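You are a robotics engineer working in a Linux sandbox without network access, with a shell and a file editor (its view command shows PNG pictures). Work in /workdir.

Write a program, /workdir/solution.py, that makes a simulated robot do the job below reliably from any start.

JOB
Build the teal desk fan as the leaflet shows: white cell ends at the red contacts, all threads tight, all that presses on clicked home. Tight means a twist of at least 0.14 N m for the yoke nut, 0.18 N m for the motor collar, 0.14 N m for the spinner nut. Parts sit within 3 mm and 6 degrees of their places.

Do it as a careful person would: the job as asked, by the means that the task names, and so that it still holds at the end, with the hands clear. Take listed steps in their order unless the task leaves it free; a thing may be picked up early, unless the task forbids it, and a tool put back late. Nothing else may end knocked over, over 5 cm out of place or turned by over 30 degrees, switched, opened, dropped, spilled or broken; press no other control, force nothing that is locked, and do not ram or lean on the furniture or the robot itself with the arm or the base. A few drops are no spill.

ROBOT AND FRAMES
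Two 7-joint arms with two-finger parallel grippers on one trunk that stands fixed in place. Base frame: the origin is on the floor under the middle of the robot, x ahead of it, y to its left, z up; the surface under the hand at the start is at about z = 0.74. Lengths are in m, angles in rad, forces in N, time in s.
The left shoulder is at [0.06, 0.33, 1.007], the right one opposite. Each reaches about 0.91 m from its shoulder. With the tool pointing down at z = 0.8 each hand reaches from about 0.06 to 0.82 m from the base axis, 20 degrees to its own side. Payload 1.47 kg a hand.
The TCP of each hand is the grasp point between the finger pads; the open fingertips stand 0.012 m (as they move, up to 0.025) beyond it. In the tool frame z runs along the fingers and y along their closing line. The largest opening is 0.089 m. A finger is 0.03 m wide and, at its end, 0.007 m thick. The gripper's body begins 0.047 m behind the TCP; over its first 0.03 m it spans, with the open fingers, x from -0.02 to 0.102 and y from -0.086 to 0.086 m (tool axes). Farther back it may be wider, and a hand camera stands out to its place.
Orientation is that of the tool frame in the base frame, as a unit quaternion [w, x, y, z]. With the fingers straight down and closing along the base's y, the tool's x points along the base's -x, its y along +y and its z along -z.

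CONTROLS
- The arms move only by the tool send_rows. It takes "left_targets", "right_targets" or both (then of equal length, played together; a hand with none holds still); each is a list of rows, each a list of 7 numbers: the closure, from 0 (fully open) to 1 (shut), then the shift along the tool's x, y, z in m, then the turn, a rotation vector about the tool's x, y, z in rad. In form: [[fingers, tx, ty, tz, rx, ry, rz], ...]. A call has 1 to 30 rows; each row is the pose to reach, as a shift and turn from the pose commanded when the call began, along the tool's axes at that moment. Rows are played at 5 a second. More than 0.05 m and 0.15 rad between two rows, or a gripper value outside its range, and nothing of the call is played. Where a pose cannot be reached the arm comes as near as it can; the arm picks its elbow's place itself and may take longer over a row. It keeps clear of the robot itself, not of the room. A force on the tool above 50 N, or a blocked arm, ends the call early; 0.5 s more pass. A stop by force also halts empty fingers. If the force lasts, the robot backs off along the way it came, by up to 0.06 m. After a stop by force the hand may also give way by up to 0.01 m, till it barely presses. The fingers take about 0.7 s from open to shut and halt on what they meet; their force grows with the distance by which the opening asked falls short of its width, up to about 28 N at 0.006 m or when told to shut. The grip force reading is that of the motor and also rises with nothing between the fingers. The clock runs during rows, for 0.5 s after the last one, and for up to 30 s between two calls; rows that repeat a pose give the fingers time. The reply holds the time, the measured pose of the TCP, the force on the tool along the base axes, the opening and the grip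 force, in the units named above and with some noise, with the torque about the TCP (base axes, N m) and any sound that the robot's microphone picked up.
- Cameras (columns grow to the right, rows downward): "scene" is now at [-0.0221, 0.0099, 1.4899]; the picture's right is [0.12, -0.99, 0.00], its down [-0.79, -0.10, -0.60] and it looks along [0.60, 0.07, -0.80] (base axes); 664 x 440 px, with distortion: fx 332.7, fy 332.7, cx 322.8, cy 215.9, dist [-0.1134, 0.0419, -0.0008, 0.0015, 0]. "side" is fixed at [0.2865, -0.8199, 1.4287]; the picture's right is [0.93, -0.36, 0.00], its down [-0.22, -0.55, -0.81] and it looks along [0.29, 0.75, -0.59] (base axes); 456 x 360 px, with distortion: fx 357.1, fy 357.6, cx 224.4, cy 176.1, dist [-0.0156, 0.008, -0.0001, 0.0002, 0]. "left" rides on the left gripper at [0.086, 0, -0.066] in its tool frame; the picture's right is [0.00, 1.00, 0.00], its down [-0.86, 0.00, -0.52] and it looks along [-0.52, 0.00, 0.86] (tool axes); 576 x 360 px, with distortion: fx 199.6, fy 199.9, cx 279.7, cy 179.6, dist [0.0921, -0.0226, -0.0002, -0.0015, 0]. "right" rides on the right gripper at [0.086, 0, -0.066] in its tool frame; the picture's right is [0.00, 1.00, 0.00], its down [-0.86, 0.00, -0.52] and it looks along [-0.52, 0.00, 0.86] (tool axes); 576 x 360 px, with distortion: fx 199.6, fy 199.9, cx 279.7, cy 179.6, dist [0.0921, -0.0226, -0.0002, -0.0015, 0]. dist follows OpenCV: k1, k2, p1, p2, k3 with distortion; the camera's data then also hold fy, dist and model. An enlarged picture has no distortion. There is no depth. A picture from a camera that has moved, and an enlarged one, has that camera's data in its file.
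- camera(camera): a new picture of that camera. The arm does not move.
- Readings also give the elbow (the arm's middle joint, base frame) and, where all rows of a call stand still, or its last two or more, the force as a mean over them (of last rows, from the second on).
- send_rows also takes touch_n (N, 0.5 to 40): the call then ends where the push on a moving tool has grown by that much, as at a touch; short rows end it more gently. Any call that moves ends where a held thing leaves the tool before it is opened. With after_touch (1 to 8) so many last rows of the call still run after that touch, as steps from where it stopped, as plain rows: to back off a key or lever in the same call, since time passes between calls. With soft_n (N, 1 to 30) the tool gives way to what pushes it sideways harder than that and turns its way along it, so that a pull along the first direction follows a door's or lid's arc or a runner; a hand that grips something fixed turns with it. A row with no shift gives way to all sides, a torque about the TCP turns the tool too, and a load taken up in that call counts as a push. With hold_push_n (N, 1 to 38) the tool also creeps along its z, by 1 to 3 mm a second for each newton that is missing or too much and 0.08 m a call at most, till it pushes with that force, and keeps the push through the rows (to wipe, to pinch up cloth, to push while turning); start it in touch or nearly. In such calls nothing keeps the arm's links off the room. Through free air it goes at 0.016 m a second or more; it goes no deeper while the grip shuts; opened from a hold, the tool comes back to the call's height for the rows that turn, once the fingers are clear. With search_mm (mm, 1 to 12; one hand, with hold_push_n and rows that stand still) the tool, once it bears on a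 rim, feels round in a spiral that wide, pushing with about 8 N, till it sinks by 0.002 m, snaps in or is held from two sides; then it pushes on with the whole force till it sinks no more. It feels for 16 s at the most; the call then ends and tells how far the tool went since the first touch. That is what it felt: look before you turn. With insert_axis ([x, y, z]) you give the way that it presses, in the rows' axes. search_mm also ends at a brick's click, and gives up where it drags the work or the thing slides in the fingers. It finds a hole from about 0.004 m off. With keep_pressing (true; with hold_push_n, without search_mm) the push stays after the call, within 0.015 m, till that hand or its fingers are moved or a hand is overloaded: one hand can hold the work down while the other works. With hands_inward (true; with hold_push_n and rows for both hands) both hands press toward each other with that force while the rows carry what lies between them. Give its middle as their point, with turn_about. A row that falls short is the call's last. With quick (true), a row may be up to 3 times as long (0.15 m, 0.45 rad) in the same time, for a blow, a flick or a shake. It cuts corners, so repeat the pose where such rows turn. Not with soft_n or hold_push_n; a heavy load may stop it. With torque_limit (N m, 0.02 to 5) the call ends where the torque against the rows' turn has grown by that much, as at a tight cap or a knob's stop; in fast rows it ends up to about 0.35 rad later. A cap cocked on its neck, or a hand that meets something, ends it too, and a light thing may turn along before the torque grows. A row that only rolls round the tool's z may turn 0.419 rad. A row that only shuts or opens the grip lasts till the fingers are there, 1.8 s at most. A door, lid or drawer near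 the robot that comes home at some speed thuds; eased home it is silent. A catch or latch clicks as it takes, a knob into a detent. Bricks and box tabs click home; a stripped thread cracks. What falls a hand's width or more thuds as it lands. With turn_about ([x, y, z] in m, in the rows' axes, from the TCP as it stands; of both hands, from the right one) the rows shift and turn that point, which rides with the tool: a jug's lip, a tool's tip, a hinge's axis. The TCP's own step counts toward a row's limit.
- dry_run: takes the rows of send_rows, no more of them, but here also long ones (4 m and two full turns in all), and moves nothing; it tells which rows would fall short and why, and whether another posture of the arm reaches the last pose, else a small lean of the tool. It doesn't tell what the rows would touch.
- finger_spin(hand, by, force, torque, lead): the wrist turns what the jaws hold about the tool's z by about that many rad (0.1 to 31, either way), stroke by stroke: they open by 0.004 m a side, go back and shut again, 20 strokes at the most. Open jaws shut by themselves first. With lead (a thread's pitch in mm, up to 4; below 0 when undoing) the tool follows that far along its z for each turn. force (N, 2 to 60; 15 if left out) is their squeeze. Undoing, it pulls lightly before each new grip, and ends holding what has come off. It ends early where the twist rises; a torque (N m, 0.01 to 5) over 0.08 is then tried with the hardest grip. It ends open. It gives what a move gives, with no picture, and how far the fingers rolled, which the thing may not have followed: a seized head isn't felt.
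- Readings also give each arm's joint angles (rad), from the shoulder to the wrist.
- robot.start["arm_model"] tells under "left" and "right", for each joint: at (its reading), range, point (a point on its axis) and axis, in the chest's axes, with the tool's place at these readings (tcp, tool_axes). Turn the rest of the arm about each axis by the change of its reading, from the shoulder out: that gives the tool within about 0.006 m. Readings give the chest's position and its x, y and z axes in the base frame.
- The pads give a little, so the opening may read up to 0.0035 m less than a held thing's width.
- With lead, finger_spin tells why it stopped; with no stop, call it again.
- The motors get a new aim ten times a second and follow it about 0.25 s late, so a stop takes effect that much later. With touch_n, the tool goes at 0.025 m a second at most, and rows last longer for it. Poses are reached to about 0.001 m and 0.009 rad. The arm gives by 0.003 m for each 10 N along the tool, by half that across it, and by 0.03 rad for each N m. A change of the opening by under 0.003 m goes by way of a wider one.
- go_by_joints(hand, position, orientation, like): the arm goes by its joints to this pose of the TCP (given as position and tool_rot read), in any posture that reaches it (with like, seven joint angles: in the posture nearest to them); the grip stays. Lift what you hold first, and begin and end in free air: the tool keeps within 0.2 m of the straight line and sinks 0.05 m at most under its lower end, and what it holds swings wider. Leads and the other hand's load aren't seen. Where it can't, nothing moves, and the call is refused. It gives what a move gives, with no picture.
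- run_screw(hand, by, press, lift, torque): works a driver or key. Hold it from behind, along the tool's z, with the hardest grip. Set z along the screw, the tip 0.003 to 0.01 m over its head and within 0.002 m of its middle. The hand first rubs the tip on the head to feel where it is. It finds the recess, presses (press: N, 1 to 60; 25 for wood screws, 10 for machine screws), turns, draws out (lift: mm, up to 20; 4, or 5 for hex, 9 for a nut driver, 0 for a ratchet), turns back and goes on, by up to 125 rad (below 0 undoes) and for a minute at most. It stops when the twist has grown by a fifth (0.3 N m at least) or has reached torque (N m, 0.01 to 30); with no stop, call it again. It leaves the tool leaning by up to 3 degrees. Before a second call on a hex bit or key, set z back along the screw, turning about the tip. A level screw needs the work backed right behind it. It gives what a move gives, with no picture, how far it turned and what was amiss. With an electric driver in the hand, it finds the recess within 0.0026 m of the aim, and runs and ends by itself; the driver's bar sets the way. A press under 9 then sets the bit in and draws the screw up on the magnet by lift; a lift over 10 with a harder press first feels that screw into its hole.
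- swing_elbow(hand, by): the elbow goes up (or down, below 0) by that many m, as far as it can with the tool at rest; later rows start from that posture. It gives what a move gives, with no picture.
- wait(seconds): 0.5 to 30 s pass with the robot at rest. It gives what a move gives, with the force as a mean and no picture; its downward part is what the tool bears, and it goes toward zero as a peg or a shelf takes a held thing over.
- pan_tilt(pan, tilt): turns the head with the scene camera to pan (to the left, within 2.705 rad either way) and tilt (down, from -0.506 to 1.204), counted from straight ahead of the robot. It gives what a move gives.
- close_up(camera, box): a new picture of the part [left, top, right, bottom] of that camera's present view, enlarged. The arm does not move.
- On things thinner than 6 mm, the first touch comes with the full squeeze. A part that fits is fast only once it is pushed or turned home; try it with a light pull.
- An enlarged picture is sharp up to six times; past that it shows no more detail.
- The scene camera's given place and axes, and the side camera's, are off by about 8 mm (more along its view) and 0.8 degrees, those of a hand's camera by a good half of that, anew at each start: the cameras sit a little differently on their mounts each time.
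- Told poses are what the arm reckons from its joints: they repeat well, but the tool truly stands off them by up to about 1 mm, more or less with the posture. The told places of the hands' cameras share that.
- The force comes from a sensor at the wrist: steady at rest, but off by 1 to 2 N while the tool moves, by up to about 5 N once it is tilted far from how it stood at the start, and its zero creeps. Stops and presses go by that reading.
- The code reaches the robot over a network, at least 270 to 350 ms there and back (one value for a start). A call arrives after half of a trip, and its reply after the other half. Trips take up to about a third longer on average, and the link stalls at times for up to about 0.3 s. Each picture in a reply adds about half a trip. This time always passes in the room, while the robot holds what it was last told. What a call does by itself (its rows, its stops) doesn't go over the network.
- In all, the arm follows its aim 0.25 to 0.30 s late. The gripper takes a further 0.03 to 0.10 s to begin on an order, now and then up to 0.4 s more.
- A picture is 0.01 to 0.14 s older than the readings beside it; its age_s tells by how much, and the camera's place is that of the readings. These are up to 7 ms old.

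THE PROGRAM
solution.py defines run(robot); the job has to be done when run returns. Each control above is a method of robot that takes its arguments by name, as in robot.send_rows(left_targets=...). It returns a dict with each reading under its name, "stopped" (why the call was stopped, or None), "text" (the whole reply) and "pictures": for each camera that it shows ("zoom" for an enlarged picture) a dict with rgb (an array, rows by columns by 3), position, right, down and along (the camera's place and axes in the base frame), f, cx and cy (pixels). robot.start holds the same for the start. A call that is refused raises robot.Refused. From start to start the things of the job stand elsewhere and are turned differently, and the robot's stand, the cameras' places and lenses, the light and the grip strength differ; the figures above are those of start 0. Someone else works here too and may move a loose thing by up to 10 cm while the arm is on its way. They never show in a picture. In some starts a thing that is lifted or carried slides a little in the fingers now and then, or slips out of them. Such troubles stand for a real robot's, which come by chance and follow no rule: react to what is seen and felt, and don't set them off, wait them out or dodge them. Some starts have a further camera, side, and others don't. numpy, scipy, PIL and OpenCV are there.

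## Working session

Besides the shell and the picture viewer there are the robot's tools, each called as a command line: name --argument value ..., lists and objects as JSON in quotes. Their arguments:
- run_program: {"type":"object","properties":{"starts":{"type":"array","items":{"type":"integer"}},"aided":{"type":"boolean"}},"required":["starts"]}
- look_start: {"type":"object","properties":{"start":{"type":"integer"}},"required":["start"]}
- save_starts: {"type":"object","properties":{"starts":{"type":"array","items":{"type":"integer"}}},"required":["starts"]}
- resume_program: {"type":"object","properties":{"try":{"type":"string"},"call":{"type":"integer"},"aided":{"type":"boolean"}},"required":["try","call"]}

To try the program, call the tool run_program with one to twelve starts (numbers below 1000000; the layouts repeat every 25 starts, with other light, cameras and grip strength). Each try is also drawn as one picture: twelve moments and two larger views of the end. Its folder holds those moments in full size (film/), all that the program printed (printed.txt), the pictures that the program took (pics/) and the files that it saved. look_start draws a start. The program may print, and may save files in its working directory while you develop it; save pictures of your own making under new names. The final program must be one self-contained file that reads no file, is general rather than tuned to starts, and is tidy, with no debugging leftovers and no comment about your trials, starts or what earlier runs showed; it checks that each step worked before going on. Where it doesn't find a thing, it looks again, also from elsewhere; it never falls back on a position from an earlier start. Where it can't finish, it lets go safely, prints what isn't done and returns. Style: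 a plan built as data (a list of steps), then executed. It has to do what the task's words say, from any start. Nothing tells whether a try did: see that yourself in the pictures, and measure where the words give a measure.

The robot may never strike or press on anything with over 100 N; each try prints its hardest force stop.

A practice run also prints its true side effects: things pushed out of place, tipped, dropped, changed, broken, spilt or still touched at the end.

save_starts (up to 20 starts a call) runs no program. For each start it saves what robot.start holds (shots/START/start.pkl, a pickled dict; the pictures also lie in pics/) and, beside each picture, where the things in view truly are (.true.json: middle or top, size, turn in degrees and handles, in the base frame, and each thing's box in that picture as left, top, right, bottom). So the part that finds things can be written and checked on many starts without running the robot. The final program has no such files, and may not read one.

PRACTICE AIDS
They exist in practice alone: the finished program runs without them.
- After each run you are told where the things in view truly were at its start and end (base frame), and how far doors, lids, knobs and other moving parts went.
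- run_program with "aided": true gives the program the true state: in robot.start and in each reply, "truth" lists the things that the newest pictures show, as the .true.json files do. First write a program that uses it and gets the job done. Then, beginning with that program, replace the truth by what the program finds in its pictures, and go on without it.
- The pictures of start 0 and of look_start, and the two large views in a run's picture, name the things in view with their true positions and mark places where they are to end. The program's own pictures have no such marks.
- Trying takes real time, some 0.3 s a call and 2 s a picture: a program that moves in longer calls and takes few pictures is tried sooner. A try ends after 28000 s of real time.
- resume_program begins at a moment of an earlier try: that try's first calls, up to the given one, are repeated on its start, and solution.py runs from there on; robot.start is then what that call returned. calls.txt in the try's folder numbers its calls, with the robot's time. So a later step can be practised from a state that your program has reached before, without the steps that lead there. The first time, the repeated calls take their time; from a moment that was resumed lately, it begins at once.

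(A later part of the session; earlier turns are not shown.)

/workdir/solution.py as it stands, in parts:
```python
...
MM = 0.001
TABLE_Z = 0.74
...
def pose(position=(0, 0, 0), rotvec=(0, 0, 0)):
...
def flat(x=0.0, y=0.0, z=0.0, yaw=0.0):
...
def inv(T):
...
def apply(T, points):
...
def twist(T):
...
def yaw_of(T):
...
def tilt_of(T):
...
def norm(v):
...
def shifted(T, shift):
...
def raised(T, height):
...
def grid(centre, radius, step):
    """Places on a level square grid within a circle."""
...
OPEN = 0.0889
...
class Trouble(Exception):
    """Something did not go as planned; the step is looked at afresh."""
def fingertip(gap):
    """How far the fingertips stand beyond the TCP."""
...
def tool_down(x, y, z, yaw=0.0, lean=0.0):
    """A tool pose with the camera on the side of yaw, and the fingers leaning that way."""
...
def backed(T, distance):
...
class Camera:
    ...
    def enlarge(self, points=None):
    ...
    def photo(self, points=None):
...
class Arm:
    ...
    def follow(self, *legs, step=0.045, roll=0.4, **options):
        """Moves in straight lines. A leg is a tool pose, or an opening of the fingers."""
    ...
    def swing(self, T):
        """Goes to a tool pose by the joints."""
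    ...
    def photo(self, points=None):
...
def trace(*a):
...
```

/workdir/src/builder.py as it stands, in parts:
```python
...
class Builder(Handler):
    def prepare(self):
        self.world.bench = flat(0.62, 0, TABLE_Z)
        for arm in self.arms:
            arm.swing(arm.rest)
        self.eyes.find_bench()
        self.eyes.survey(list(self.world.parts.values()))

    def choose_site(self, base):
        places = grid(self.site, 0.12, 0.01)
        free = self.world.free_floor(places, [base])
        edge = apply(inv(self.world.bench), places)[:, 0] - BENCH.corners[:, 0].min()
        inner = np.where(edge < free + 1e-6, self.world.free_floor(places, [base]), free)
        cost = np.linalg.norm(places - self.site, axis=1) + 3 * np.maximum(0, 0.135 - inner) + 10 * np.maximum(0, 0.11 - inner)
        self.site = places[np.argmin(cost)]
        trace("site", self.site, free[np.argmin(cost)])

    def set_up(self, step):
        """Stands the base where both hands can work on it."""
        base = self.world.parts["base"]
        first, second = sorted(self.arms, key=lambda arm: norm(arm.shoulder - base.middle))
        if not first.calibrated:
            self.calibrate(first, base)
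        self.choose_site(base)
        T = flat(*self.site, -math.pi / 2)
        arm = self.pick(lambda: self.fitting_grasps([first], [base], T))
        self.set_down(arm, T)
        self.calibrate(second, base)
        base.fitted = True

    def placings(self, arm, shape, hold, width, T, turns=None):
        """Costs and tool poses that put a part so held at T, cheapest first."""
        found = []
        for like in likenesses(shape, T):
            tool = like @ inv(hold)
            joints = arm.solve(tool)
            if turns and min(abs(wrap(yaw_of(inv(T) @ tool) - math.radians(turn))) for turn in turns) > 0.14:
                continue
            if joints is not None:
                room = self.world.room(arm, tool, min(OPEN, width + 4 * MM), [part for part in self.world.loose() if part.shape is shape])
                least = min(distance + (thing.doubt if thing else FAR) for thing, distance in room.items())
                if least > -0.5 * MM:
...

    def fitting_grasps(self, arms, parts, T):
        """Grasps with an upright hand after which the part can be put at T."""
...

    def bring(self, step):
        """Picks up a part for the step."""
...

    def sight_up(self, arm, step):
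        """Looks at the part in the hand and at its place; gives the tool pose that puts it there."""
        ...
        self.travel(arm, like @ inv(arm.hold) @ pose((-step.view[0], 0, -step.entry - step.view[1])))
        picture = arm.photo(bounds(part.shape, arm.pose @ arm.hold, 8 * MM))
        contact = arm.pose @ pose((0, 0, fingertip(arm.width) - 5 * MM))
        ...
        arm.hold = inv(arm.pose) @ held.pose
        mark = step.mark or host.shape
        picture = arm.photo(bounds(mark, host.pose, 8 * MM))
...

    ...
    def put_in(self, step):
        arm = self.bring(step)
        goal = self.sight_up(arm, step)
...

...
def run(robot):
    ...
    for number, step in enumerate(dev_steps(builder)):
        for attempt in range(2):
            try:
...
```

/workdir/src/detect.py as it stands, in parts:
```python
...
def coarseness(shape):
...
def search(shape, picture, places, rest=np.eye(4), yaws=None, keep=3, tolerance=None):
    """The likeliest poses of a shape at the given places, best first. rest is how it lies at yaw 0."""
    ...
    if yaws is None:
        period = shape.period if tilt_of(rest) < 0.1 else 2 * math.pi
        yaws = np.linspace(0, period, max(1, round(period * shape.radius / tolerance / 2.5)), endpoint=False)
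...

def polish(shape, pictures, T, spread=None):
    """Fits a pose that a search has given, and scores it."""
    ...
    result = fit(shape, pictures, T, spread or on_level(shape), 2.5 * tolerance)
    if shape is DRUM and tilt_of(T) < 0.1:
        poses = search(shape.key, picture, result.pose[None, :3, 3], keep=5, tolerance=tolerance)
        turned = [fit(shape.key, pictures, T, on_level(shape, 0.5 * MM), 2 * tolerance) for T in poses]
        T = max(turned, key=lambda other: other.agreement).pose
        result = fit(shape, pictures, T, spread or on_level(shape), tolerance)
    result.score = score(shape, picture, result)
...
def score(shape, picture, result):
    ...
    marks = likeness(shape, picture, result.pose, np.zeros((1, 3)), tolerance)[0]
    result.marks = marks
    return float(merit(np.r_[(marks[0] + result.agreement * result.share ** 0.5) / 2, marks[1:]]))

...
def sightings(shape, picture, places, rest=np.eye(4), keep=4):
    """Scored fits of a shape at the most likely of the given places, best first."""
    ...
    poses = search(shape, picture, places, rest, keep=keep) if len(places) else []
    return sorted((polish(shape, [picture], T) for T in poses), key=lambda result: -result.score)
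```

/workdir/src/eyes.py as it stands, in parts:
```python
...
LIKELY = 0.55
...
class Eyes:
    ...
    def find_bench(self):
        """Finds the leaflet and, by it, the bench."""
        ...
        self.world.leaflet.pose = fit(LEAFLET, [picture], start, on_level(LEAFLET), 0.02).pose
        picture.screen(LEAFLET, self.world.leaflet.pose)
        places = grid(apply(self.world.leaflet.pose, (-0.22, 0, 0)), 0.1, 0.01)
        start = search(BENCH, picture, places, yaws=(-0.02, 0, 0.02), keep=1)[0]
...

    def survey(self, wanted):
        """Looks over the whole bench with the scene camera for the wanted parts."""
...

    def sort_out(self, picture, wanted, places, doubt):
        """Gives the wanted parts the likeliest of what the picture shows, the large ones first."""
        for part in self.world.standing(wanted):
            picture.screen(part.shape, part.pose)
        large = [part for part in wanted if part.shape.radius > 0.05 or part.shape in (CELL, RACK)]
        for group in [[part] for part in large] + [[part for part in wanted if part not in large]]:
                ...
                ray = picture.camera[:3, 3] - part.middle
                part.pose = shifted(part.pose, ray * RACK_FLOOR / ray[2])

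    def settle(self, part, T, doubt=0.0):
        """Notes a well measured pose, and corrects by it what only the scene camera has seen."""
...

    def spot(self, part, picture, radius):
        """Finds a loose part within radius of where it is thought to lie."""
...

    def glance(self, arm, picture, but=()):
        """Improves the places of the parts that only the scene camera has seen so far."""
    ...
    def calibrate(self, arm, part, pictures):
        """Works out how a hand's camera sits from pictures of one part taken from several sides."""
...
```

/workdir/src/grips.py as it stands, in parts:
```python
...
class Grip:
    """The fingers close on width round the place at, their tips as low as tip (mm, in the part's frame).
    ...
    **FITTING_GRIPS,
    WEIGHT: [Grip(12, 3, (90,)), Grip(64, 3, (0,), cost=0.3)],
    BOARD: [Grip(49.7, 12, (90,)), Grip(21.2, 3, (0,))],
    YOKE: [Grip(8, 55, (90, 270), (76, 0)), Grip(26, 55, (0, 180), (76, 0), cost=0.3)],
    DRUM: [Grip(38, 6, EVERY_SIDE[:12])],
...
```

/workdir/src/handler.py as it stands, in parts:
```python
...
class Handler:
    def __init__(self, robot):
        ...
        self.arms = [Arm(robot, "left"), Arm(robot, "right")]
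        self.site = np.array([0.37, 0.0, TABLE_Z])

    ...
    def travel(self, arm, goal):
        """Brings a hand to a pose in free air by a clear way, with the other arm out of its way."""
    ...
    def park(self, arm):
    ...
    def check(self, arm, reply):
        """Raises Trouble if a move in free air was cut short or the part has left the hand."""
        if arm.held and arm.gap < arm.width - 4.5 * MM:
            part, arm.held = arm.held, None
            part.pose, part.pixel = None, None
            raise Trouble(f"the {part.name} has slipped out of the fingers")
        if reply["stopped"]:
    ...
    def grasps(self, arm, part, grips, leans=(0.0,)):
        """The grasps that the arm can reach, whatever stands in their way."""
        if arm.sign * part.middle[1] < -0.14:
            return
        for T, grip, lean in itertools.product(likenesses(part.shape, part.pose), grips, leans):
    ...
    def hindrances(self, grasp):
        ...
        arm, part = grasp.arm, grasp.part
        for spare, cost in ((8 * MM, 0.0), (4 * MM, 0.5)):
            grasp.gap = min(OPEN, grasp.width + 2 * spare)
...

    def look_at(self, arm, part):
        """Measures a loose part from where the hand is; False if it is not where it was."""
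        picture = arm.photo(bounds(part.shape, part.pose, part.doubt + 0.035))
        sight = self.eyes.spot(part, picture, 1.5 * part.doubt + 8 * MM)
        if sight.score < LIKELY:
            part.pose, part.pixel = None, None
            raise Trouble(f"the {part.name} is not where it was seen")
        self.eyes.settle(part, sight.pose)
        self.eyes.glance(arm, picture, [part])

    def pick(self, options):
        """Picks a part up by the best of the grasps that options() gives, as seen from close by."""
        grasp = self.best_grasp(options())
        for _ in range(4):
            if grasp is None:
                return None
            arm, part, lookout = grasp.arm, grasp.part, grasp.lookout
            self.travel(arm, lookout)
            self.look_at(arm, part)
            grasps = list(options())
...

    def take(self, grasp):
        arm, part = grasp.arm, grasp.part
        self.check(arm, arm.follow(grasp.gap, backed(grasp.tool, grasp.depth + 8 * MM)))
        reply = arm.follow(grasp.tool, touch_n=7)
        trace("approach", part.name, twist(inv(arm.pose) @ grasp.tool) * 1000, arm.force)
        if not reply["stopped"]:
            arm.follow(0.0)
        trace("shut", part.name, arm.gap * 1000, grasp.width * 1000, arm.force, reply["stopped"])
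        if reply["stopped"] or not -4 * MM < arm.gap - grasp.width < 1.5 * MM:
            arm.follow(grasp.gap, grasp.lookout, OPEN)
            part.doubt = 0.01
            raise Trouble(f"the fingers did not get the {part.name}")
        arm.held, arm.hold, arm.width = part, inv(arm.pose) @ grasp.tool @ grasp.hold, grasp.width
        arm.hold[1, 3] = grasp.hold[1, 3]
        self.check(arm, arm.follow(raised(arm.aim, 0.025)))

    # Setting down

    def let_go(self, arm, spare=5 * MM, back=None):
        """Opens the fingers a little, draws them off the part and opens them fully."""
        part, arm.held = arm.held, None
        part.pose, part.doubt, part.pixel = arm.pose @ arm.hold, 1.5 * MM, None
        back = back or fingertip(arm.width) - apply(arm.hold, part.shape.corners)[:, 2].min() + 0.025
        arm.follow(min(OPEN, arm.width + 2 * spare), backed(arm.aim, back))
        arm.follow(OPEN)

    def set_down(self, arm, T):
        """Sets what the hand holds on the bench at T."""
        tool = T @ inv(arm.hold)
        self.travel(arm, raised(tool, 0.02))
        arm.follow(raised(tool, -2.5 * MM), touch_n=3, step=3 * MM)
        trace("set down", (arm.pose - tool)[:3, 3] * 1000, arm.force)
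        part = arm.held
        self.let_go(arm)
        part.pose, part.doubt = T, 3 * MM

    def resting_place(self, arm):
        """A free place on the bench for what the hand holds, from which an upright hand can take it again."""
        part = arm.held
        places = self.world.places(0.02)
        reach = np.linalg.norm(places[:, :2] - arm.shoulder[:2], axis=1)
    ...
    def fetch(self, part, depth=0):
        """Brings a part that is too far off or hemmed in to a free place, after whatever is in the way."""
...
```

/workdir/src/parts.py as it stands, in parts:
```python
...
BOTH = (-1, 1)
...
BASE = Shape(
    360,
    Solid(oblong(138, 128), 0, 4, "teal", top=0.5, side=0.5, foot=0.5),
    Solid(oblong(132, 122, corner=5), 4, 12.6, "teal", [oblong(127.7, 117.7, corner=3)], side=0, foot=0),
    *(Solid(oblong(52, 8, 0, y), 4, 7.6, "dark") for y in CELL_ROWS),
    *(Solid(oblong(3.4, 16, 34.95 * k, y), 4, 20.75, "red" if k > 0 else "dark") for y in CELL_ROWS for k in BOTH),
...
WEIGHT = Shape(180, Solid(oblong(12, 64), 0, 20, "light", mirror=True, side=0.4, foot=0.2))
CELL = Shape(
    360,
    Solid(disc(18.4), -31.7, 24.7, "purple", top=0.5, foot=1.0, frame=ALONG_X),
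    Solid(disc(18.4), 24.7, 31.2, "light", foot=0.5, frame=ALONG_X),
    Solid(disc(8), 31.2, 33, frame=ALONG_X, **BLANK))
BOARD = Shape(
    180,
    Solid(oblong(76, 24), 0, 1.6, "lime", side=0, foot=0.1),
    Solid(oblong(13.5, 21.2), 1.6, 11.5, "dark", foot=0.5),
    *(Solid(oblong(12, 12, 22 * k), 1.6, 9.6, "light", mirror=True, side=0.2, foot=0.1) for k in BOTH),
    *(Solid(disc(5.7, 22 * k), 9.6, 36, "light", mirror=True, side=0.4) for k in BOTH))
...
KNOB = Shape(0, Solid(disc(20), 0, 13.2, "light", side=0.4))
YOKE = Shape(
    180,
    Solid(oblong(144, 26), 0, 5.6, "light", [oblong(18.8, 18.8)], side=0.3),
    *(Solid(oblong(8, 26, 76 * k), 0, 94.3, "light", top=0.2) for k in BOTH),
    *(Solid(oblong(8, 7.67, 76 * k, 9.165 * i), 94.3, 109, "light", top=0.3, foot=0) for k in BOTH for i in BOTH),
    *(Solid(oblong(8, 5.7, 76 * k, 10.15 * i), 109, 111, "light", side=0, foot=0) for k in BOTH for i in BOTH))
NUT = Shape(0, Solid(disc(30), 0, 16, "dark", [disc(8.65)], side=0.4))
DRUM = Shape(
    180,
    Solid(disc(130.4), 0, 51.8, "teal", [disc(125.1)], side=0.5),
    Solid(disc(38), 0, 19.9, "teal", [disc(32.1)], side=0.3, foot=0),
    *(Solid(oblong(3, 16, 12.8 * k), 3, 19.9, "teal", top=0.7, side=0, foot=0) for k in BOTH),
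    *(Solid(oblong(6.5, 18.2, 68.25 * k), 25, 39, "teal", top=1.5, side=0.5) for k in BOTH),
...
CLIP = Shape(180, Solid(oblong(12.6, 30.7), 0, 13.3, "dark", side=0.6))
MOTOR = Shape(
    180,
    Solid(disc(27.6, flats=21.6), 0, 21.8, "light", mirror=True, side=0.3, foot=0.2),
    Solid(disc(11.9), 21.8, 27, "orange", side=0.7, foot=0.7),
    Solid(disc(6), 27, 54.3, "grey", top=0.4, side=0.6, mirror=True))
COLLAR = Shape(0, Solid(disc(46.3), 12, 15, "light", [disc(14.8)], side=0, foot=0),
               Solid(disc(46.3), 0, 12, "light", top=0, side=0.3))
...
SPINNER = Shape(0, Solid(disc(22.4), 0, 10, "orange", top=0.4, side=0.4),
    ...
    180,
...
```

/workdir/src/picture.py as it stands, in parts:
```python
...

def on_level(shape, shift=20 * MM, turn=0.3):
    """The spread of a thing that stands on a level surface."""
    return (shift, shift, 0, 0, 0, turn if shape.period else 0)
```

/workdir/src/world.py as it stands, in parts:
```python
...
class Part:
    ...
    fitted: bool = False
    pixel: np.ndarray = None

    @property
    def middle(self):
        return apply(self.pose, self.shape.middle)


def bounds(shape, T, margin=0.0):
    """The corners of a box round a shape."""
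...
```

View /workdir/v/a.png

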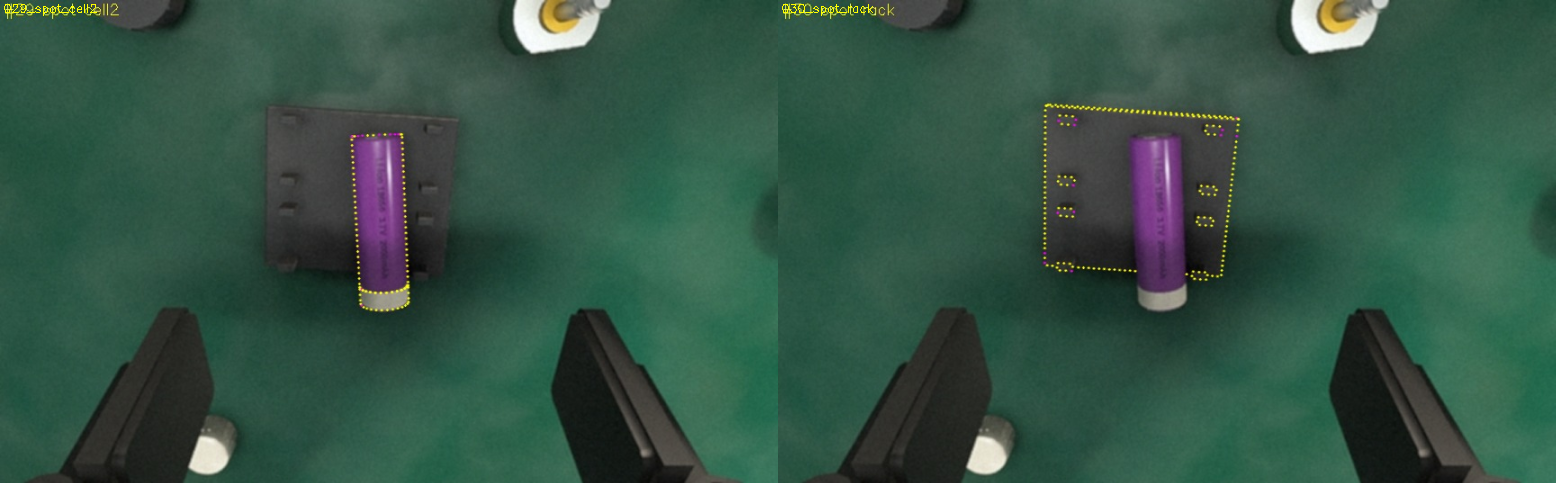

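```bash
cd /workdir/src; cat > /tmp/sub.py <<'E'
def sub(f,a,b):
    s=open(f).read(); assert s.count(a)==1,(f,a,s.count(a)); open(f,'w').write(s.replace(a,b))
def between(f,a,b,new):
    s=open(f).read(); assert s.count(a)==1,(f,a,s.count(a)); i=s.index(a); j=s.index(b,i) if b else len(s); open(f,'w').write(s[:i]+new+s[j:])
E
cp /tmp/sub.py ../dev/sub.py
PYTHONPATH=../dev python - <<'E'
from sub import *
open('parts.py','a').write('''

def lying(shape, x=0.0, y=0.0):
    """How a shape rests on a level surface when tipped about its x and y axes by so many degrees."""
    T = pose(rotvec=np.radians([x, y, 0]))
    T[:3, 3] = -np.r_[apply(T, shape.middle)[:2], apply(T, shape.corners)[:, 2].min()]
    return T


TOPPLED = {
    WEIGHT: [(0, 90)],
    BOARD: [(108, 0)],
    KNOB: [(90, 0), (180, 0)],
    YOKE: [(90, 0)],
    NUT: [(90, 0)],
    CLIP: [(0, 90), (180, 0)],
    MOTOR: [(0, 90), (90, 0), (0, 104), (108, 0)],
    COLLAR: [(180, 0)],
    SPINNER: [(90, 0), (180, 0)],
    CAP: [(180, 0)],
}


def rests(shape):
    """The ways in which a shape may come to rest, the upright one first."""
    return [np.eye(4)] + [lying(shape, *tip) for tip in TOPPLED.get(shape, ())]
''')
sub('picture.py','''def on_level(shape, shift=20 * MM, turn=0.3):
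    """The spread of a thing that stands on a level surface."""
    return (shift, shift, 0, 0, 0, turn if shape.period else 0)''','''def on_level(shape, shift=20 * MM, turn=0.3, T=np.eye(4)):
    """The spread of a thing that rests on a level surface."""
    return (shift, shift, 0, 0, 0, turn if shape.period or abs(T[2, 2]) < 0.9 else 0)''')
sub('detect.py',"period = shape.period if tilt_of(rest) < 0.1 else 2 * math.pi","period = shape.period if abs(rest[2, 2]) > 0.99 else 2 * math.pi")
between('detect.py','def polish(','    if shape is DRUM','''def polish(shape, picture, T):
    """Fits a pose that a search has given, and scores it."""
    tolerance, spread = coarseness(shape), on_level(shape, T=T)
    if picture.grain(T[:3, 3]) < tolerance / 2:
        tolerance = max(tolerance / 2.5, 0.7 * MM)
        turns = np.linspace(-3, 3, 7) * 1.5 * tolerance / shape.radius if spread[5] else [0.0]
        middle = apply(T, shape.middle)
        T = search(shape, picture, grid(middle, 4 * tolerance, tolerance), shifted(T, -middle), turns, 1, tolerance)[0]
    result = fit(shape, [picture], T, spread, 2.5 * tolerance)
''')
sub('detect.py',"fit(shape.key, pictures, T,","fit(shape.key, [picture], T,")
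sub('detect.py',"fit(shape, pictures, T, spread or on_level(shape), tolerance)","fit(shape, [picture], T, spread, tolerance)")
sub('detect.py',"    result.marks = marks\n","")
sub('detect.py',"polish(shape, [picture], T) for","polish(shape, picture, T) for")

sub('world.py','''    pixel: np.ndarray = None
''','''    pixel: np.ndarray = None
    last_seen: np.ndarray = None
    aslant: bool = False

    def lose(self, near=None):
        self.last_seen = self.middle if near is None else near
        self.pose, self.pixel, self.aslant = None, None, False
''')

between('eyes.py','    def survey(self, wanted):','    def sort_out','''    def overview(self):
        """The whole bench as the scene camera shows it."""
        corners = [[(x + i, y + k, z) for i in (0, 0.42) for k in (0, 0.42) for z in (0, 0.03)]
                   for x in (-0.42, -0.02) for y in (-0.6, -0.21, 0.18)]
        tiles = [self.scene.enlarge(apply(self.world.bench, tile)) for tile in corners]
        return Picture(mosaic(tiles), self.scene.correction, self.scene.cast)

    def survey(self):
        """Looks over the whole bench for all parts."""
        picture = self.survey_view = self.overview()
        self.sort_out(picture, list(self.world.parts.values()), self.world.places, 0.012)
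        for part in self.world.standing([self.world.leaflet]):
            part.pixel = picture.project(part.middle)

    def candidates(self, part, picture, places):
        """What could be a lost part in a picture, in any way that it may lie, best first."""
        for other in self.world.standing():
            picture.screen(other.shape, other.pose)
        sights = [sight for rest in rests(part.shape) for sight in sightings(part.shape, picture, places, rest, 3)]
        return sorted(sights, key=lambda sight: -sight.score)

''')
between('eyes.py','    def spot(self','    def glance','''    def among_others(self, part, picture):
        """The picture, with the well known things near a part noted in it."""
        view = copy.copy(picture)
        view.screens, view.taken, view.clues = list(picture.screens), picture.taken.copy(), {}
        for other in self.world.standing([part]):
            if other.doubt < 5 * MM and other.shape is not RACK and norm(other.middle - part.middle) < 0.25:
                view.screen(other.shape, other.pose)
        return view

    def spot(self, part, picture, radius, any_way=False):
        """Finds a loose part within radius of where it is thought to lie."""
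        view, shape = self.among_others(part, picture), part.shape
        centre = np.r_[part.middle[:2], TABLE_Z]
        places = grid(centre, radius, 1.5 * coarseness(shape))
        ways = rests(shape) if any_way else [shifted(part.pose, -centre)]
        poses = [T for rest in ways for T in search(shape, view, places, rest, keep=2 + 2 * (radius > 0.04))]
        sight = max((polish(shape, view, T) for T in poses), key=lambda result: result.score)
        trace("spot", part.name, sight.score, sight, view, shape)
        return sight

    def triangulate(self, part, pictures):
        """Fits the height and slant of a part, too, from pictures taken at different places."""
        views, shape = [self.among_others(part, picture) for picture in pictures], part.shape
        frame = part.pose @ pose(shape.middle)
        spread = (0.01, 0.01, 0.01, 0.0 if shape is CELL else 0.2, 0.2, 0.2 if shape.period else 0.0)
        ray = views[0].camera[:3, 3] - part.middle
        starts = [shifted(frame @ pose(rotvec=(0, pitch, 0)) @ pose(-shape.middle), ray / ray[2] * rise)
                  for pitch in (-0.2, 0, 0.2) for rise in (-6 * MM, 0, 6 * MM)]
        sight = max((fit(shape, views, T, spread, 3 * MM, T @ pose(shape.middle)) for T in starts),
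                    key=lambda result: result.agreement)
        trace("triangulate", part.name, sight.agreement, sight.pose[:3, 3] * 1000, tilt_of(sight.pose), sight, views[0], shape)
        return sight

''')
sub('eyes.py',"        for part in self.world.standing(wanted):\n            picture.screen(part.shape, part.pose)\n","        picture.screen(LEAFLET, self.world.leaflet.pose)\n")
sub('eyes.py',"                part.pose = shifted(part.pose, ray * RACK_FLOOR / ray[2])\n","                part.pose, part.aslant = shifted(part.pose, ray * RACK_FLOOR / ray[2]), True\n")

sub('grips.py',"    WEIGHT: [Grip(12, 3, (90,)), Grip(64, 3, (0,), cost=0.3)],\n","    WEIGHT: [Grip(12, 3, (90,)), Grip(64, 3, (0,), cost=0.3)],\n    CELL: [Grip(18.4, tip, (0, 180), (x, 0), abs(x) / 20 + tip / 5) for x in (0, -12, 12, -24, 24) for tip in (3.5, 6.5)],\n")

sub('handler.py','''            part.pose, part.pixel = None, None
            raise Trouble(f"the {part.name} has slipped''','''            part.lose(arm.pose[:3, 3])
            raise Trouble(f"the {part.name} has slipped''')
sub('handler.py',"if arm.held and arm.gap < arm.width - 4.5 * MM:",'if arm.held and (arm.gap < arm.width - 4.5 * MM or "left the tool" in str(reply["stopped"])):')
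sub('handler.py',"((8 * MM, 0.0), (4 * MM, 0.5))","((8 * MM, 0.0), (4 * MM, 0.5), (2.2 * MM, 1.5))")
between('handler.py','    def look_at(','    def pick(','''    def look_at(self, arm, part):
        """Measures a loose part from where the hand is."""
        picture = arm.photo(bounds(part.shape, part.pose, part.doubt + 0.035))
        sight = self.eyes.spot(part, picture, 1.5 * part.doubt + 8 * MM)
        if sight.score < LIKELY - 0.1 * part.aslant:
            part.lose()
            raise Trouble(f"the {part.name} is not where it was seen")
        self.eyes.settle(part, sight.pose)
        self.eyes.glance(arm, picture, [part])
        if part.shape is CELL:
            part.aslant = self.world.on_rack(part.pose) or part.pose[2, 3] > TABLE_Z + 2 * MM
        if part.aslant:
            here = arm.aim
            aside = max((here @ pose((0, 0.05 * k, -0.01)) for k in BOTH), key=lambda T: self.world.least_room(arm, T, OPEN))
            self.check(arm, arm.follow(aside))
            part.pose = self.eyes.triangulate(part, [picture, arm.photo(bounds(part.shape, part.pose, 0.02))]).pose
            self.check(arm, arm.follow(here))

''')
between('handler.py','    def take(','    # Setting down','''    def take(self, grasp):
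        """Brings the fingers down round a part, shuts them and lifts it."""
        arm, part = grasp.arm, grasp.part
        self.check(arm, arm.follow(grasp.gap, backed(grasp.tool, grasp.depth + 8 * MM)))
        picture = self.eyes.among_others(part, arm.photo(bounds(part.shape, part.pose, 0.015)))
        sight = fit(part.shape, [picture], part.pose, on_level(part.shape, 2 * MM, 0.02, part.pose), 2 * MM)
        sight.score = score(part.shape, picture, sight)
        trace("last look", part.name, sight.score, sight.agreement, sight.share, sight.values * 1000, sight, picture, part.shape)
        if sight.agreement < 0.35:
            arm.follow(grasp.lookout, OPEN)
            part.doubt = 0.03
            raise Trouble(f"the {part.name} is no longer under the hand")
        reply = arm.follow(grasp.tool, touch_n=7)
        if not reply["stopped"]:
            arm.follow(0.0)
        trace("shut", part.name, arm.gap * 1000, grasp.width * 1000, arm.force, reply["stopped"])
        if reply["stopped"] or not -4 * MM < arm.gap - grasp.width < 1.5 * MM:
            arm.follow(grasp.gap, grasp.lookout, OPEN)
            part.doubt = 0.01
            raise Trouble(f"the fingers did not get the {part.name}")
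        arm.held, arm.hold, arm.width = part, inv(arm.pose) @ part.pose, grasp.width
        arm.hold[1, 3] = grasp.hold[1, 3]
        part.aslant = False
        self.check(arm, arm.follow(raised(arm.aim, 0.025)))

    def feel(self, arm):
        """Looks how the part sits in the fingers, in which it may have slid."""
        part, shape = arm.held, arm.held.shape
        picture = arm.photo(bounds(shape, arm.pose @ arm.hold, 12 * MM))
        T, pads = arm.pose @ arm.hold, arm.pose @ pose((0, 0, fingertip(arm.width) - 5 * MM))
        spin = bool(shape.period)
        firm = fit(shape, [picture], T, (2 * MM, 0.3 * MM, 0.3 * MM, 0.001, 0.003, 0.004 * spin), 2 * MM, pads)
        slides = [pads @ pose((x * MM, 0, z * MM), (0, pitch, 0)) @ inv(pads)
                  for x, z, pitch in ((0, 0, 0), (0, 4, 0), (4, 2, 0), (-4, 2, 0), (0, 2, 0.15), (0, 2, -0.15))]
        slid = max((fit(shape, [picture], slide @ T, (4 * MM, 0.3 * MM, 3 * MM, 0.002, 0.1, 0.02 * spin), 3 * MM, pads)
                    for slide in slides), key=lambda result: result.agreement)
        sight = slid if slid.agreement > firm.agreement + 0.1 else firm
        trace("held", part.name, firm.agreement, firm.values * 1000, "SLID" if sight is slid else "free", slid.agreement,
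              twist(inv(pads) @ slid.pose @ inv(T) @ pads) * 1000, sight, picture, shape)
        arm.hold = inv(arm.pose) @ sight.pose

    # Finding what is lost

    def viewpoint(self, place, height, turn=0.0):
        """An arm and a pose from which its camera looks down on a place."""
        for arm in sorted(self.arms, key=lambda arm: norm(arm.shoulder - place)):
            toward = math.atan2(*(place - arm.shoulder)[1::-1]) + turn * arm.sign
            for lean, rise in itertools.product((0.35, 0.6, 0.85), (0, 0.04, 0.08, 0.14)):
                T = tool_down(*place, toward, lean) @ inv(arm.mount)[[0, 1, 2, 3]] @ arm.mount
                T = shifted(T, -T[:3, :3] @ (arm.mount[:3, 3] + arm.mount[:3, 2] * (height + rise)))
                if arm.calibrated and self.world.least_room(arm, T, OPEN) > 0.015:
                    return arm, T
        return None, None

    def examine(self, part, sight):
        """Looks from close by whether what was seen from afar is the lost part."""
        part.pose, part.doubt = sight.pose, 8 * MM
        arm, T = self.viewpoint(part.middle, 0.16 + part.shape.radius)
        if arm is None:
            return sight.score > LIKELY
        self.travel(arm, T)
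        sight = self.eyes.spot(part, arm.photo(bounds(part.shape, part.pose, 0.035)), 0.02, any_way=True)
        part.pose, part.doubt = sight.pose, 2 * MM
        return sight.score > LIKELY + 0.05

    def searches(self, part):
        """Pictures in which a lost part may show, each with the places to try in it."""
        places = self.world.places(1.5 * coarseness(part.shape))
        for arm in self.arms:
            self.park(arm)
        yield self.eyes.overview(), places
        near = self.site if part.last_seen is None else part.last_seen
        spots = sorted(self.world.places(0.19) + (0.08, 0.08, 0), key=lambda spot: norm(spot - near))
        for spot, turn in [(np.r_[near[:2], TABLE_Z], turn) for turn in (0, 1.5, -1.5)] + [(spot, 0) for spot in spots]:
            arm, T = self.viewpoint(spot, 0.28, turn)
            if arm:
                self.travel(arm, T)
                yield arm.photo(grid(spot, 0.16, 0.04)), places[np.linalg.norm(places - spot, axis=1) < 0.2]

    def find(self, part):
        refuted = []
        for picture, places in self.searches(part):
            for sight in self.eyes.candidates(part, picture, places)[:4]:
                middle = apply(sight.pose, part.shape.middle)
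                trace("candidate", part.name, sight.score, middle, tilt_of(sight.pose))
                if sight.score > 0.45 and all(norm(middle - other) > 0.015 for other in refuted):
                    if self.examine(part, sight):
                        return
                    part.pose = None
                    refuted.append(middle)
        raise Trouble(f"the {part.name} is nowhere to be seen")

''')
sub('handler.py','''        tool = T @ inv(arm.hold)
        self.travel(arm, raised(tool, 0.02))
        arm.follow(raised(tool, -2.5 * MM), touch_n=3, step=3 * MM)
''','''        self.travel(arm, raised(T @ inv(arm.hold), 0.025))
        self.feel(arm)
        tool = T @ inv(arm.hold)
        self.check(arm, arm.follow(raised(tool, 0.02), raised(tool, 5 * MM)))
        arm.follow(raised(tool, -2.5 * MM), touch_n=3, step=3 * MM)
''')
sub('handler.py',"T = tool_down(*place, toward, lean) @ inv(arm.mount)[[0, 1, 2, 3]] @ arm.mount","T = tool_down(*place, toward, lean)")
sub('handler.py',"np.array([0.37, 0.0, TABLE_Z])","np.array([0.41, 0.0, TABLE_Z])")

between('builder.py','    def prepare(','    def placings','''    def prepare(self):
        self.world.bench = flat(0.62, 0, TABLE_Z)
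        for arm in self.arms:
            arm.swing(arm.rest)
        self.eyes.find_bench()
        self.eyes.survey()

    def in_the_way(self, base, T):
        box = np.array([[BASE.corners.min(0), BASE.corners.max(0)]])
        return [part for part, gap in self.world.gaps(T, box, [base]).items() if gap + part.doubt < 0.022]

    def choose_site(self, base):
        """A place for the base that both arms reach, away from the bench's edge and with little on it."""
        def cost(T):
            edge = apply(inv(self.world.bench), T[:3, 3])[0] - BENCH.corners[:, 0].min()
            things = sum(100 if part.shape is RACK else 1 for part in self.in_the_way(base, T))
            return things + 25 * max(0, 0.19 - edge) + 60 * norm((T[:3, 3] - (0.41, 0, TABLE_Z)) * (1, 1.3, 1)) ** 2

        return min((flat(*place, -math.pi / 2) for place in grid((0.41, 0, TABLE_Z), 0.12, 0.015)), key=cost)

    def set_up(self, step):
        """Stands the base where both hands can work on it."""
        base = self.world.parts["base"]
        first, second = sorted(self.arms, key=lambda arm: norm(arm.shoulder - base.middle))
        if not first.calibrated:
            self.calibrate(first, base)
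        if norm(base.pose[:3, 3] - self.site) > 0.02 or abs(yaw_of(base.pose) + math.pi / 2) > 0.1:
            T = self.choose_site(base)
            self.site = T[:3, 3]
            trace("site", self.site, [part.name for part in self.in_the_way(base, T)])
            if not second.calibrated and self.viewpoint(base.middle, 0.2) and second.sign * base.middle[1] > -0.1:
                self.calibrate(second, base)
            for part in self.in_the_way(base, T):
                self.fetch(part)
            self.set_down(self.bring(BASE, T), T)
        for arm in self.arms:
            if not arm.calibrated:
                self.calibrate(arm, base)
        base.fitted = True

''')
sub('builder.py',' and self.viewpoint(base.middle, 0.2) and',' and')
between('builder.py','    def bring(','    def sight_up','''    def bring(self, shape, T):
        """Picks up a part of that shape, so that it can be put at T."""
        for _ in range(4):
            parts = [part for part in self.world.loose() if part.shape is shape]
            upright = [part for part in parts if tilt_of(part.pose) < 0.4]
            if not upright:
                raise Trouble(f"the {parts[0].name} has toppled")
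            arm = self.pick(lambda: self.fitting_grasps(self.arms, upright, T))
            if arm:
                return arm
            self.fetch(min(upright, key=lambda part: min(norm(part.middle - arm.shoulder) for arm in self.arms)))
        raise Trouble(f"the {parts[0].name} cannot be taken up")

    def recover(self):
        """Frees the hands and finds whatever is lost."""
        for arm in self.arms:
            if arm.held:
                self.set_down(arm, self.resting_place(arm))
            elif arm.closure:
                arm.follow(OPEN)
        for part in self.world.parts.values():
            if part.pose is None and part.shape is not RACK:
                self.find(part)

''')
between('builder.py','        picture = arm.photo(bounds(part.shape, arm.pose @ arm.hold, 8 * MM))','        mark = step.mark','        self.feel(arm)\n')
s=open('builder.py').read().replace('self.bring(step)','self.bring(step.shape, self.world.parts[step.host].pose @ step.place)'); open('builder.py','w').write(s)
between('builder.py','        for attempt in range(2):',None,'''        for attempt in range(5):
            try:
                builder.recover()
                getattr(builder, step.action)(step)
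                break
            except Trouble as trouble:
                print(f"{step.title}: {trouble}")
                trace("TROUBLE", trouble)
        else:
            return
''')
sub('handler.py',"        if arm.sign * part.middle[1] < -0.14:\n","        if arm.sign * part.middle[1] < -0.14 or not arm.calibrated:\n")
E
cd ../dev; python build.py; python -m pyflakes ../solution.py 2>&1 | head
```

```text
python3.13: No module named pyflakes
```

run_program --starts '[3,0,1,4]' --aided true

```text
start 3: the program ran to its end; ended at 675 s after 389 calls; force stops 0; side effects: df collar is still touched; picture: runs/010_start3/film.png
truly, at the start (base frame, m): desk fan base middle [0.597, -0.029, 0.75], turned -88.0 degrees; steel weight middle [0.668, -0.178, 0.75], turned -53.0 degrees; steel weight middle [0.399, -0.113, 0.75], turned -110.0 degrees; fan yoke middle [0.796, -0.363, 0.795], turned -91.0 degrees; fan drum middle [0.711, 0.195, 0.766], turned 77.0 degrees; fan motor middle [0.692, -0.331, 0.767], turned 160.0 degrees; desk fan impeller middle [0.429, 0.361, 0.749], turned -150.0 degrees; fan cell middle [0.477, -0.263, 0.749], turned -30.0 degrees; fan cell middle [0.591, -0.322, 0.749], turned -40.0 degrees; dial board middle [0.737, -0.506, 0.758], turned 66.0 degrees; base shell middle [0.478, 0.134, 0.765], turned -4.0 degrees; control knob middle [0.487, -0.073, 0.747], turned 128.0 degrees; control knob middle [0.702, -0.054, 0.747], turned -23.0 degrees; yoke nut middle [0.777, 0.043, 0.748], turned -147.0 degrees; pivot clip middle [0.548, -0.403, 0.747], turned 119.0 degrees; pivot clip middle [0.581, -0.506, 0.747], turned 158.0 degrees
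truly, at the end (base frame, m): desk fan base middle [0.355, 0.003, 0.75], turned -90.0 degrees; steel weight middle [0.369, -0.047, 0.754], turned 90.0 degrees; steel weight middle [0.37, 0.053, 0.754], turned -90.0 degrees; fan yoke middle [0.369, 0.003, 0.829], turned -90.0 degrees; fan drum middle [0.37, 0.003, 0.866], turned 90.0 degrees; fan motor middle [0.37, 0.004, 0.871], turned 90.0 degrees; desk fan impeller middle [0.429, 0.361, 0.749], turned -150.0 degrees; fan cell middle [0.351, 0.003, 0.757], turned -90.0 degrees; fan cell middle [0.385, 0.003, 0.757], turned -90.0 degrees; dial board middle [0.313, 0.004, 0.766], turned -90.0 degrees; base shell middle [0.355, 0.003, 0.772], turned -90.0 degrees; control knob middle [0.313, 0.026, 0.782], turned 173.0 degrees; control knob middle [0.313, -0.018, 0.782], turned -54.0 degrees; yoke nut middle [0.369, 0.003, 0.794], turned 167.0 degrees; pivot clip middle [0.369, -0.073, 0.887], turned -90.0 degrees; pivot clip middle [0.37, 0.079, 0.887], turned -91.0 degrees
base: the base is no longer under the hand
base: the base is not where it was seen
^^^^^^^^^^^^^^^^^^^^^^^^^^^^^^^^^^^^^^^^^^^^^^^^^^^^
  File "solution.py", line 1659, in fetch
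    return self.set_down(arm, self.resting_place(arm))
           ~~~~~~~~~~~~~^^^^^^^^^^^^^^^^^^^^^^^^^^^^^^
  File "solution.py", line 1620, in set_down
    self.travel(arm, raised(T @ inv(arm.hold), 0.025))
    ~~~~~~~~~~~^^^^^^^^^^^^^^^^^^^^^^^^^^^^^^^^^^^^^^^
  File "solution.py", line 1404, in travel
    self.check(arm, arm.swing(T))
                    ~~~~~~~~~^^^
  File "solution.py", line 969, in swing
    reply = self.note(self.robot.go_by_joints(
                      ~~~~~~~~~~~~~~~~~~~~~~~^
        hand=self.side, position=T[:3, 3].tolist(), orientation=[float(v) for v in (w, x, y, z)],
        ^^^^^^^^^^^^^^^^^^^^^^^^^^^^^^^^^^^^^^^^^^^^^^^^^^^^^^^^^^^^^^^^^^^^^^^^^^^^^^^^^^^^^^^^^
        like=self.solve(T).tolist()))
        ^^^^^^^^^^^^^^^^^^^^^^^^^^^^
  File "solution.py", line 1943, in call
    reply = getattr(self.robot, name)(**kw)
           ~~~~~~~~~~~~^^
Refused: it found no way there; nothing moved

calls 389 real 1018 cpu 82

start 0: the program ran to its end; ended at 992 s after 542 calls; force stops 0; side effects: none; picture: runs/010_start0/film.png
truly, at the start (base frame, m): desk fan base middle [0.594, -0.018, 0.75], turned -94.0 degrees; steel weight middle [0.637, -0.136, 0.75], turned -124.0 degrees; steel weight middle [0.579, -0.302, 0.75], turned 80.0 degrees; fan yoke middle [0.866, -0.342, 0.795], turned -89.0 degrees; fan drum middle [0.697, 0.224, 0.766], turned 176.0 degrees; fan motor middle [0.71, -0.287, 0.767], turned -166.0 degrees; desk fan impeller middle [0.517, 0.428, 0.749], turned 20.0 degrees; fan cell middle [0.632, -0.239, 0.755], turned -171.0 degrees; fan cell middle [0.406, -0.198, 0.749], turned -156.0 degrees; dial board middle [0.432, -0.3, 0.758], turned -84.0 degrees; base shell middle [0.483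, 0.202, 0.765], turned 8.0 degrees; control knob middle [0.517, -0.174, 0.747], turned 124.0 degrees; control knob middle [0.762, -0.014, 0.747], turned -97.0 degrees; yoke nut middle [0.706, -0.148, 0.748], turned 92.0 degrees; pivot clip middle [0.749, -0.223, 0.747], turned 104.0 degrees; pivot clip middle [0.745, -0.356, 0.747], turned 61.0 degrees
truly, at the end (base frame, m): desk fan base middle [0.423, 0.002, 0.75], turned -92.0 degrees; steel weight middle [0.435, -0.049, 0.754], turned -92.0 degrees; steel weight middle [0.439, 0.053, 0.754], turned 88.0 degrees; fan yoke middle [0.437, 0.002, 0.829], turned -95.0 degrees; fan drum middle [0.437, 0.002, 0.866], turned -95.0 degrees; fan motor middle [0.438, 0.002, 0.871], turned -98.0 degrees; desk fan impeller middle [0.438, 0.002, 0.88], turned 143.0 degrees; fan cell middle [0.453, 0.001, 0.757], turned -92.0 degrees; fan cell middle [0.419, 0.003, 0.757], turned -92.0 degrees; dial board middle [0.381, 0.005, 0.766], turned -92.0 degrees; base shell middle [0.423, 0.002, 0.772], turned -92.0 degrees; control knob middle [0.382, 0.027, 0.782], turned 107.0 degrees; control knob middle [0.38, -0.017, 0.782], turned -130.0 degrees; yoke nut middle [0.437, 0.002, 0.794], turned 53.0 degrees; pivot clip middle [0.443, 0.078, 0.887], turned -95.0 degrees; pivot clip middle [0.43, -0.074, 0.887], turned 85.0 degrees
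calls 542 real 1889 cpu 52

start 1: the program ran to its end; ended at 1025 s after 650 calls; force stops 0; side effects: none; picture: runs/010_start1/film.png
truly, at the start (base frame, m): desk fan base middle [0.571, -0.009, 0.75], turned -94.0 degrees; steel weight middle [0.702, -0.409, 0.75], turned 174.0 degrees; steel weight middle [0.406, 0.037, 0.75], turned -132.0 degrees; fan yoke middle [0.773, -0.391, 0.795], turned -87.0 degrees; fan drum middle [0.738, 0.213, 0.766], turned 92.0 degrees; fan motor middle [0.566, 0.157, 0.767], turned 15.0 degrees; desk fan impeller middle [0.545, 0.393, 0.749], turned 138.0 degrees; fan cell middle [0.599, -0.235, 0.749], turned 102.0 degrees; fan cell middle [0.393, -0.166, 0.749], turned -138.0 degrees; dial board middle [0.414, -0.371, 0.758], turned 95.0 degrees; base shell middle [0.438, 0.185, 0.765], turned 109.0 degrees; control knob middle [0.696, -0.153, 0.747], turned -68.0 degrees; control knob middle [0.45, -0.285, 0.747], turned 176.0 degrees; yoke nut middle [0.694, -0.023, 0.748], turned -101.0 degrees; pivot clip middle [0.795, -0.28, 0.747], turned -3.0 degrees; pivot clip middle [0.537, -0.284, 0.747], turned -48.0 degrees
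truly, at the end (base frame, m): desk fan base middle [0.261, -0.337, 0.75], turned -99.0 degrees; steel weight middle [0.267, -0.391, 0.754], turned -99.0 degrees; steel weight middle [0.283, -0.286, 0.754], turned 81.0 degrees; fan yoke middle [0.276, -0.339, 0.829], turned -99.0 degrees; fan drum middle [0.562, 0.023, 0.766], turned 28.0 degrees; fan motor middle [0.531, 0.047, 0.771], turned -165.0 degrees; desk fan impeller middle [0.556, 0.383, 0.749], turned 137.0 degrees; fan cell middle [0.291, -0.342, 0.757], turned -99.0 degrees; fan cell middle [0.258, -0.336, 0.757], turned -99.0 degrees; dial board middle [0.22, -0.33, 0.767], turned 80.0 degrees; base shell middle [0.261, -0.337, 0.772], turned -99.0 degrees; control knob middle [0.216, -0.352, 0.783], turned -46.0 degrees; control knob middle [0.224, -0.308, 0.783], turned 166.0 degrees; yoke nut middle [0.275, -0.339, 0.795], turned -65.0 degrees; pivot clip middle [0.539, 0.11, 0.747], turned 96.0 degrees; pivot clip middle [0.551, -0.08, 0.747], turned 80.0 degrees
impeller: the impeller cannot be taken up
impeller: the impeller cannot be taken up
impeller: the impeller cannot be taken up
impeller: the impeller cannot be taken up
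impeller: the impeller cannot be taken up
calls 650 real 1449 cpu 55

start 4: the program ran to its end; ended at 349 s after 216 calls; force stops 0; side effects: none; picture: runs/010_start4/film.png
truly, at the start (base frame, m): desk fan base middle [0.595, -0.009, 0.75], turned -92.0 degrees; steel weight middle [0.609, -0.129, 0.75], turned 27.0 degrees; steel weight middle [0.587, -0.251, 0.75], turned -102.0 degrees; fan yoke middle [0.754, -0.367, 0.795], turned -96.0 degrees; fan drum middle [0.687, 0.174, 0.766], turned -77.0 degrees; fan motor middle [0.704, -0.048, 0.767], turned 76.0 degrees; desk fan impeller middle [0.423, 0.392, 0.749], turned 50.0 degrees; fan cell middle [0.55, -0.181, 0.755], turned -90.0 degrees; fan cell middle [0.405, -0.114, 0.749], turned 90.0 degrees; dial board middle [0.63, -0.452, 0.758], turned 165.0 degrees; base shell middle [0.378, 0.138, 0.765], turned 88.0 degrees; control knob middle [0.766, -0.2, 0.747], turned 136.0 degrees; control knob middle [0.634, -0.302, 0.747], turned 172.0 degrees; yoke nut middle [0.335, -0.163, 0.748], turned 136.0 degrees; pivot clip middle [0.496, -0.329, 0.747], turned -119.0 degrees; pivot clip middle [0.358, -0.305, 0.747], turned 2.0 degrees
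truly, at the end (base frame, m): desk fan base middle [0.503, -0.025, 0.75], turned -89.0 degrees; steel weight middle [0.517, 0.027, 0.754], turned 91.0 degrees; steel weight middle [0.519, -0.075, 0.754], turned -89.0 degrees; fan yoke middle [0.754, -0.367, 0.795], turned -96.0 degrees; fan drum middle [0.687, 0.174, 0.766], turned -77.0 degrees; fan motor middle [0.704, -0.048, 0.767], turned 76.0 degrees; desk fan impeller middle [0.423, 0.392, 0.749], turned 50.0 degrees; fan cell middle [0.499, -0.025, 0.757], turned -89.0 degrees; fan cell middle [0.534, -0.025, 0.758], turned -89.0 degrees; dial board middle [0.462, -0.025, 0.766], turned 91.0 degrees; base shell middle [0.503, -0.025, 0.772], turned -89.0 degrees; control knob middle [0.462, -0.003, 0.782], turned 152.0 degrees; control knob middle [0.418, 0.106, 0.75], turned -122.0 degrees; yoke nut middle [0.335, -0.163, 0.748], turned 136.0 degrees; pivot clip middle [0.496, -0.329, 0.747], turned -119.0 degrees; pivot clip middle [0.358, -0.305, 0.747], turned 2.0 degrees
base: the base has slipped out of the fingers
knob: the knob2 has slipped out of the fingers
knob: the knob2 has toppled
knob: the knob2 has toppled
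knob: the knob2 has toppled
knob: the knob2 has toppled
knob: the knob2 has toppled
calls 216 real 488 cpu 43
```

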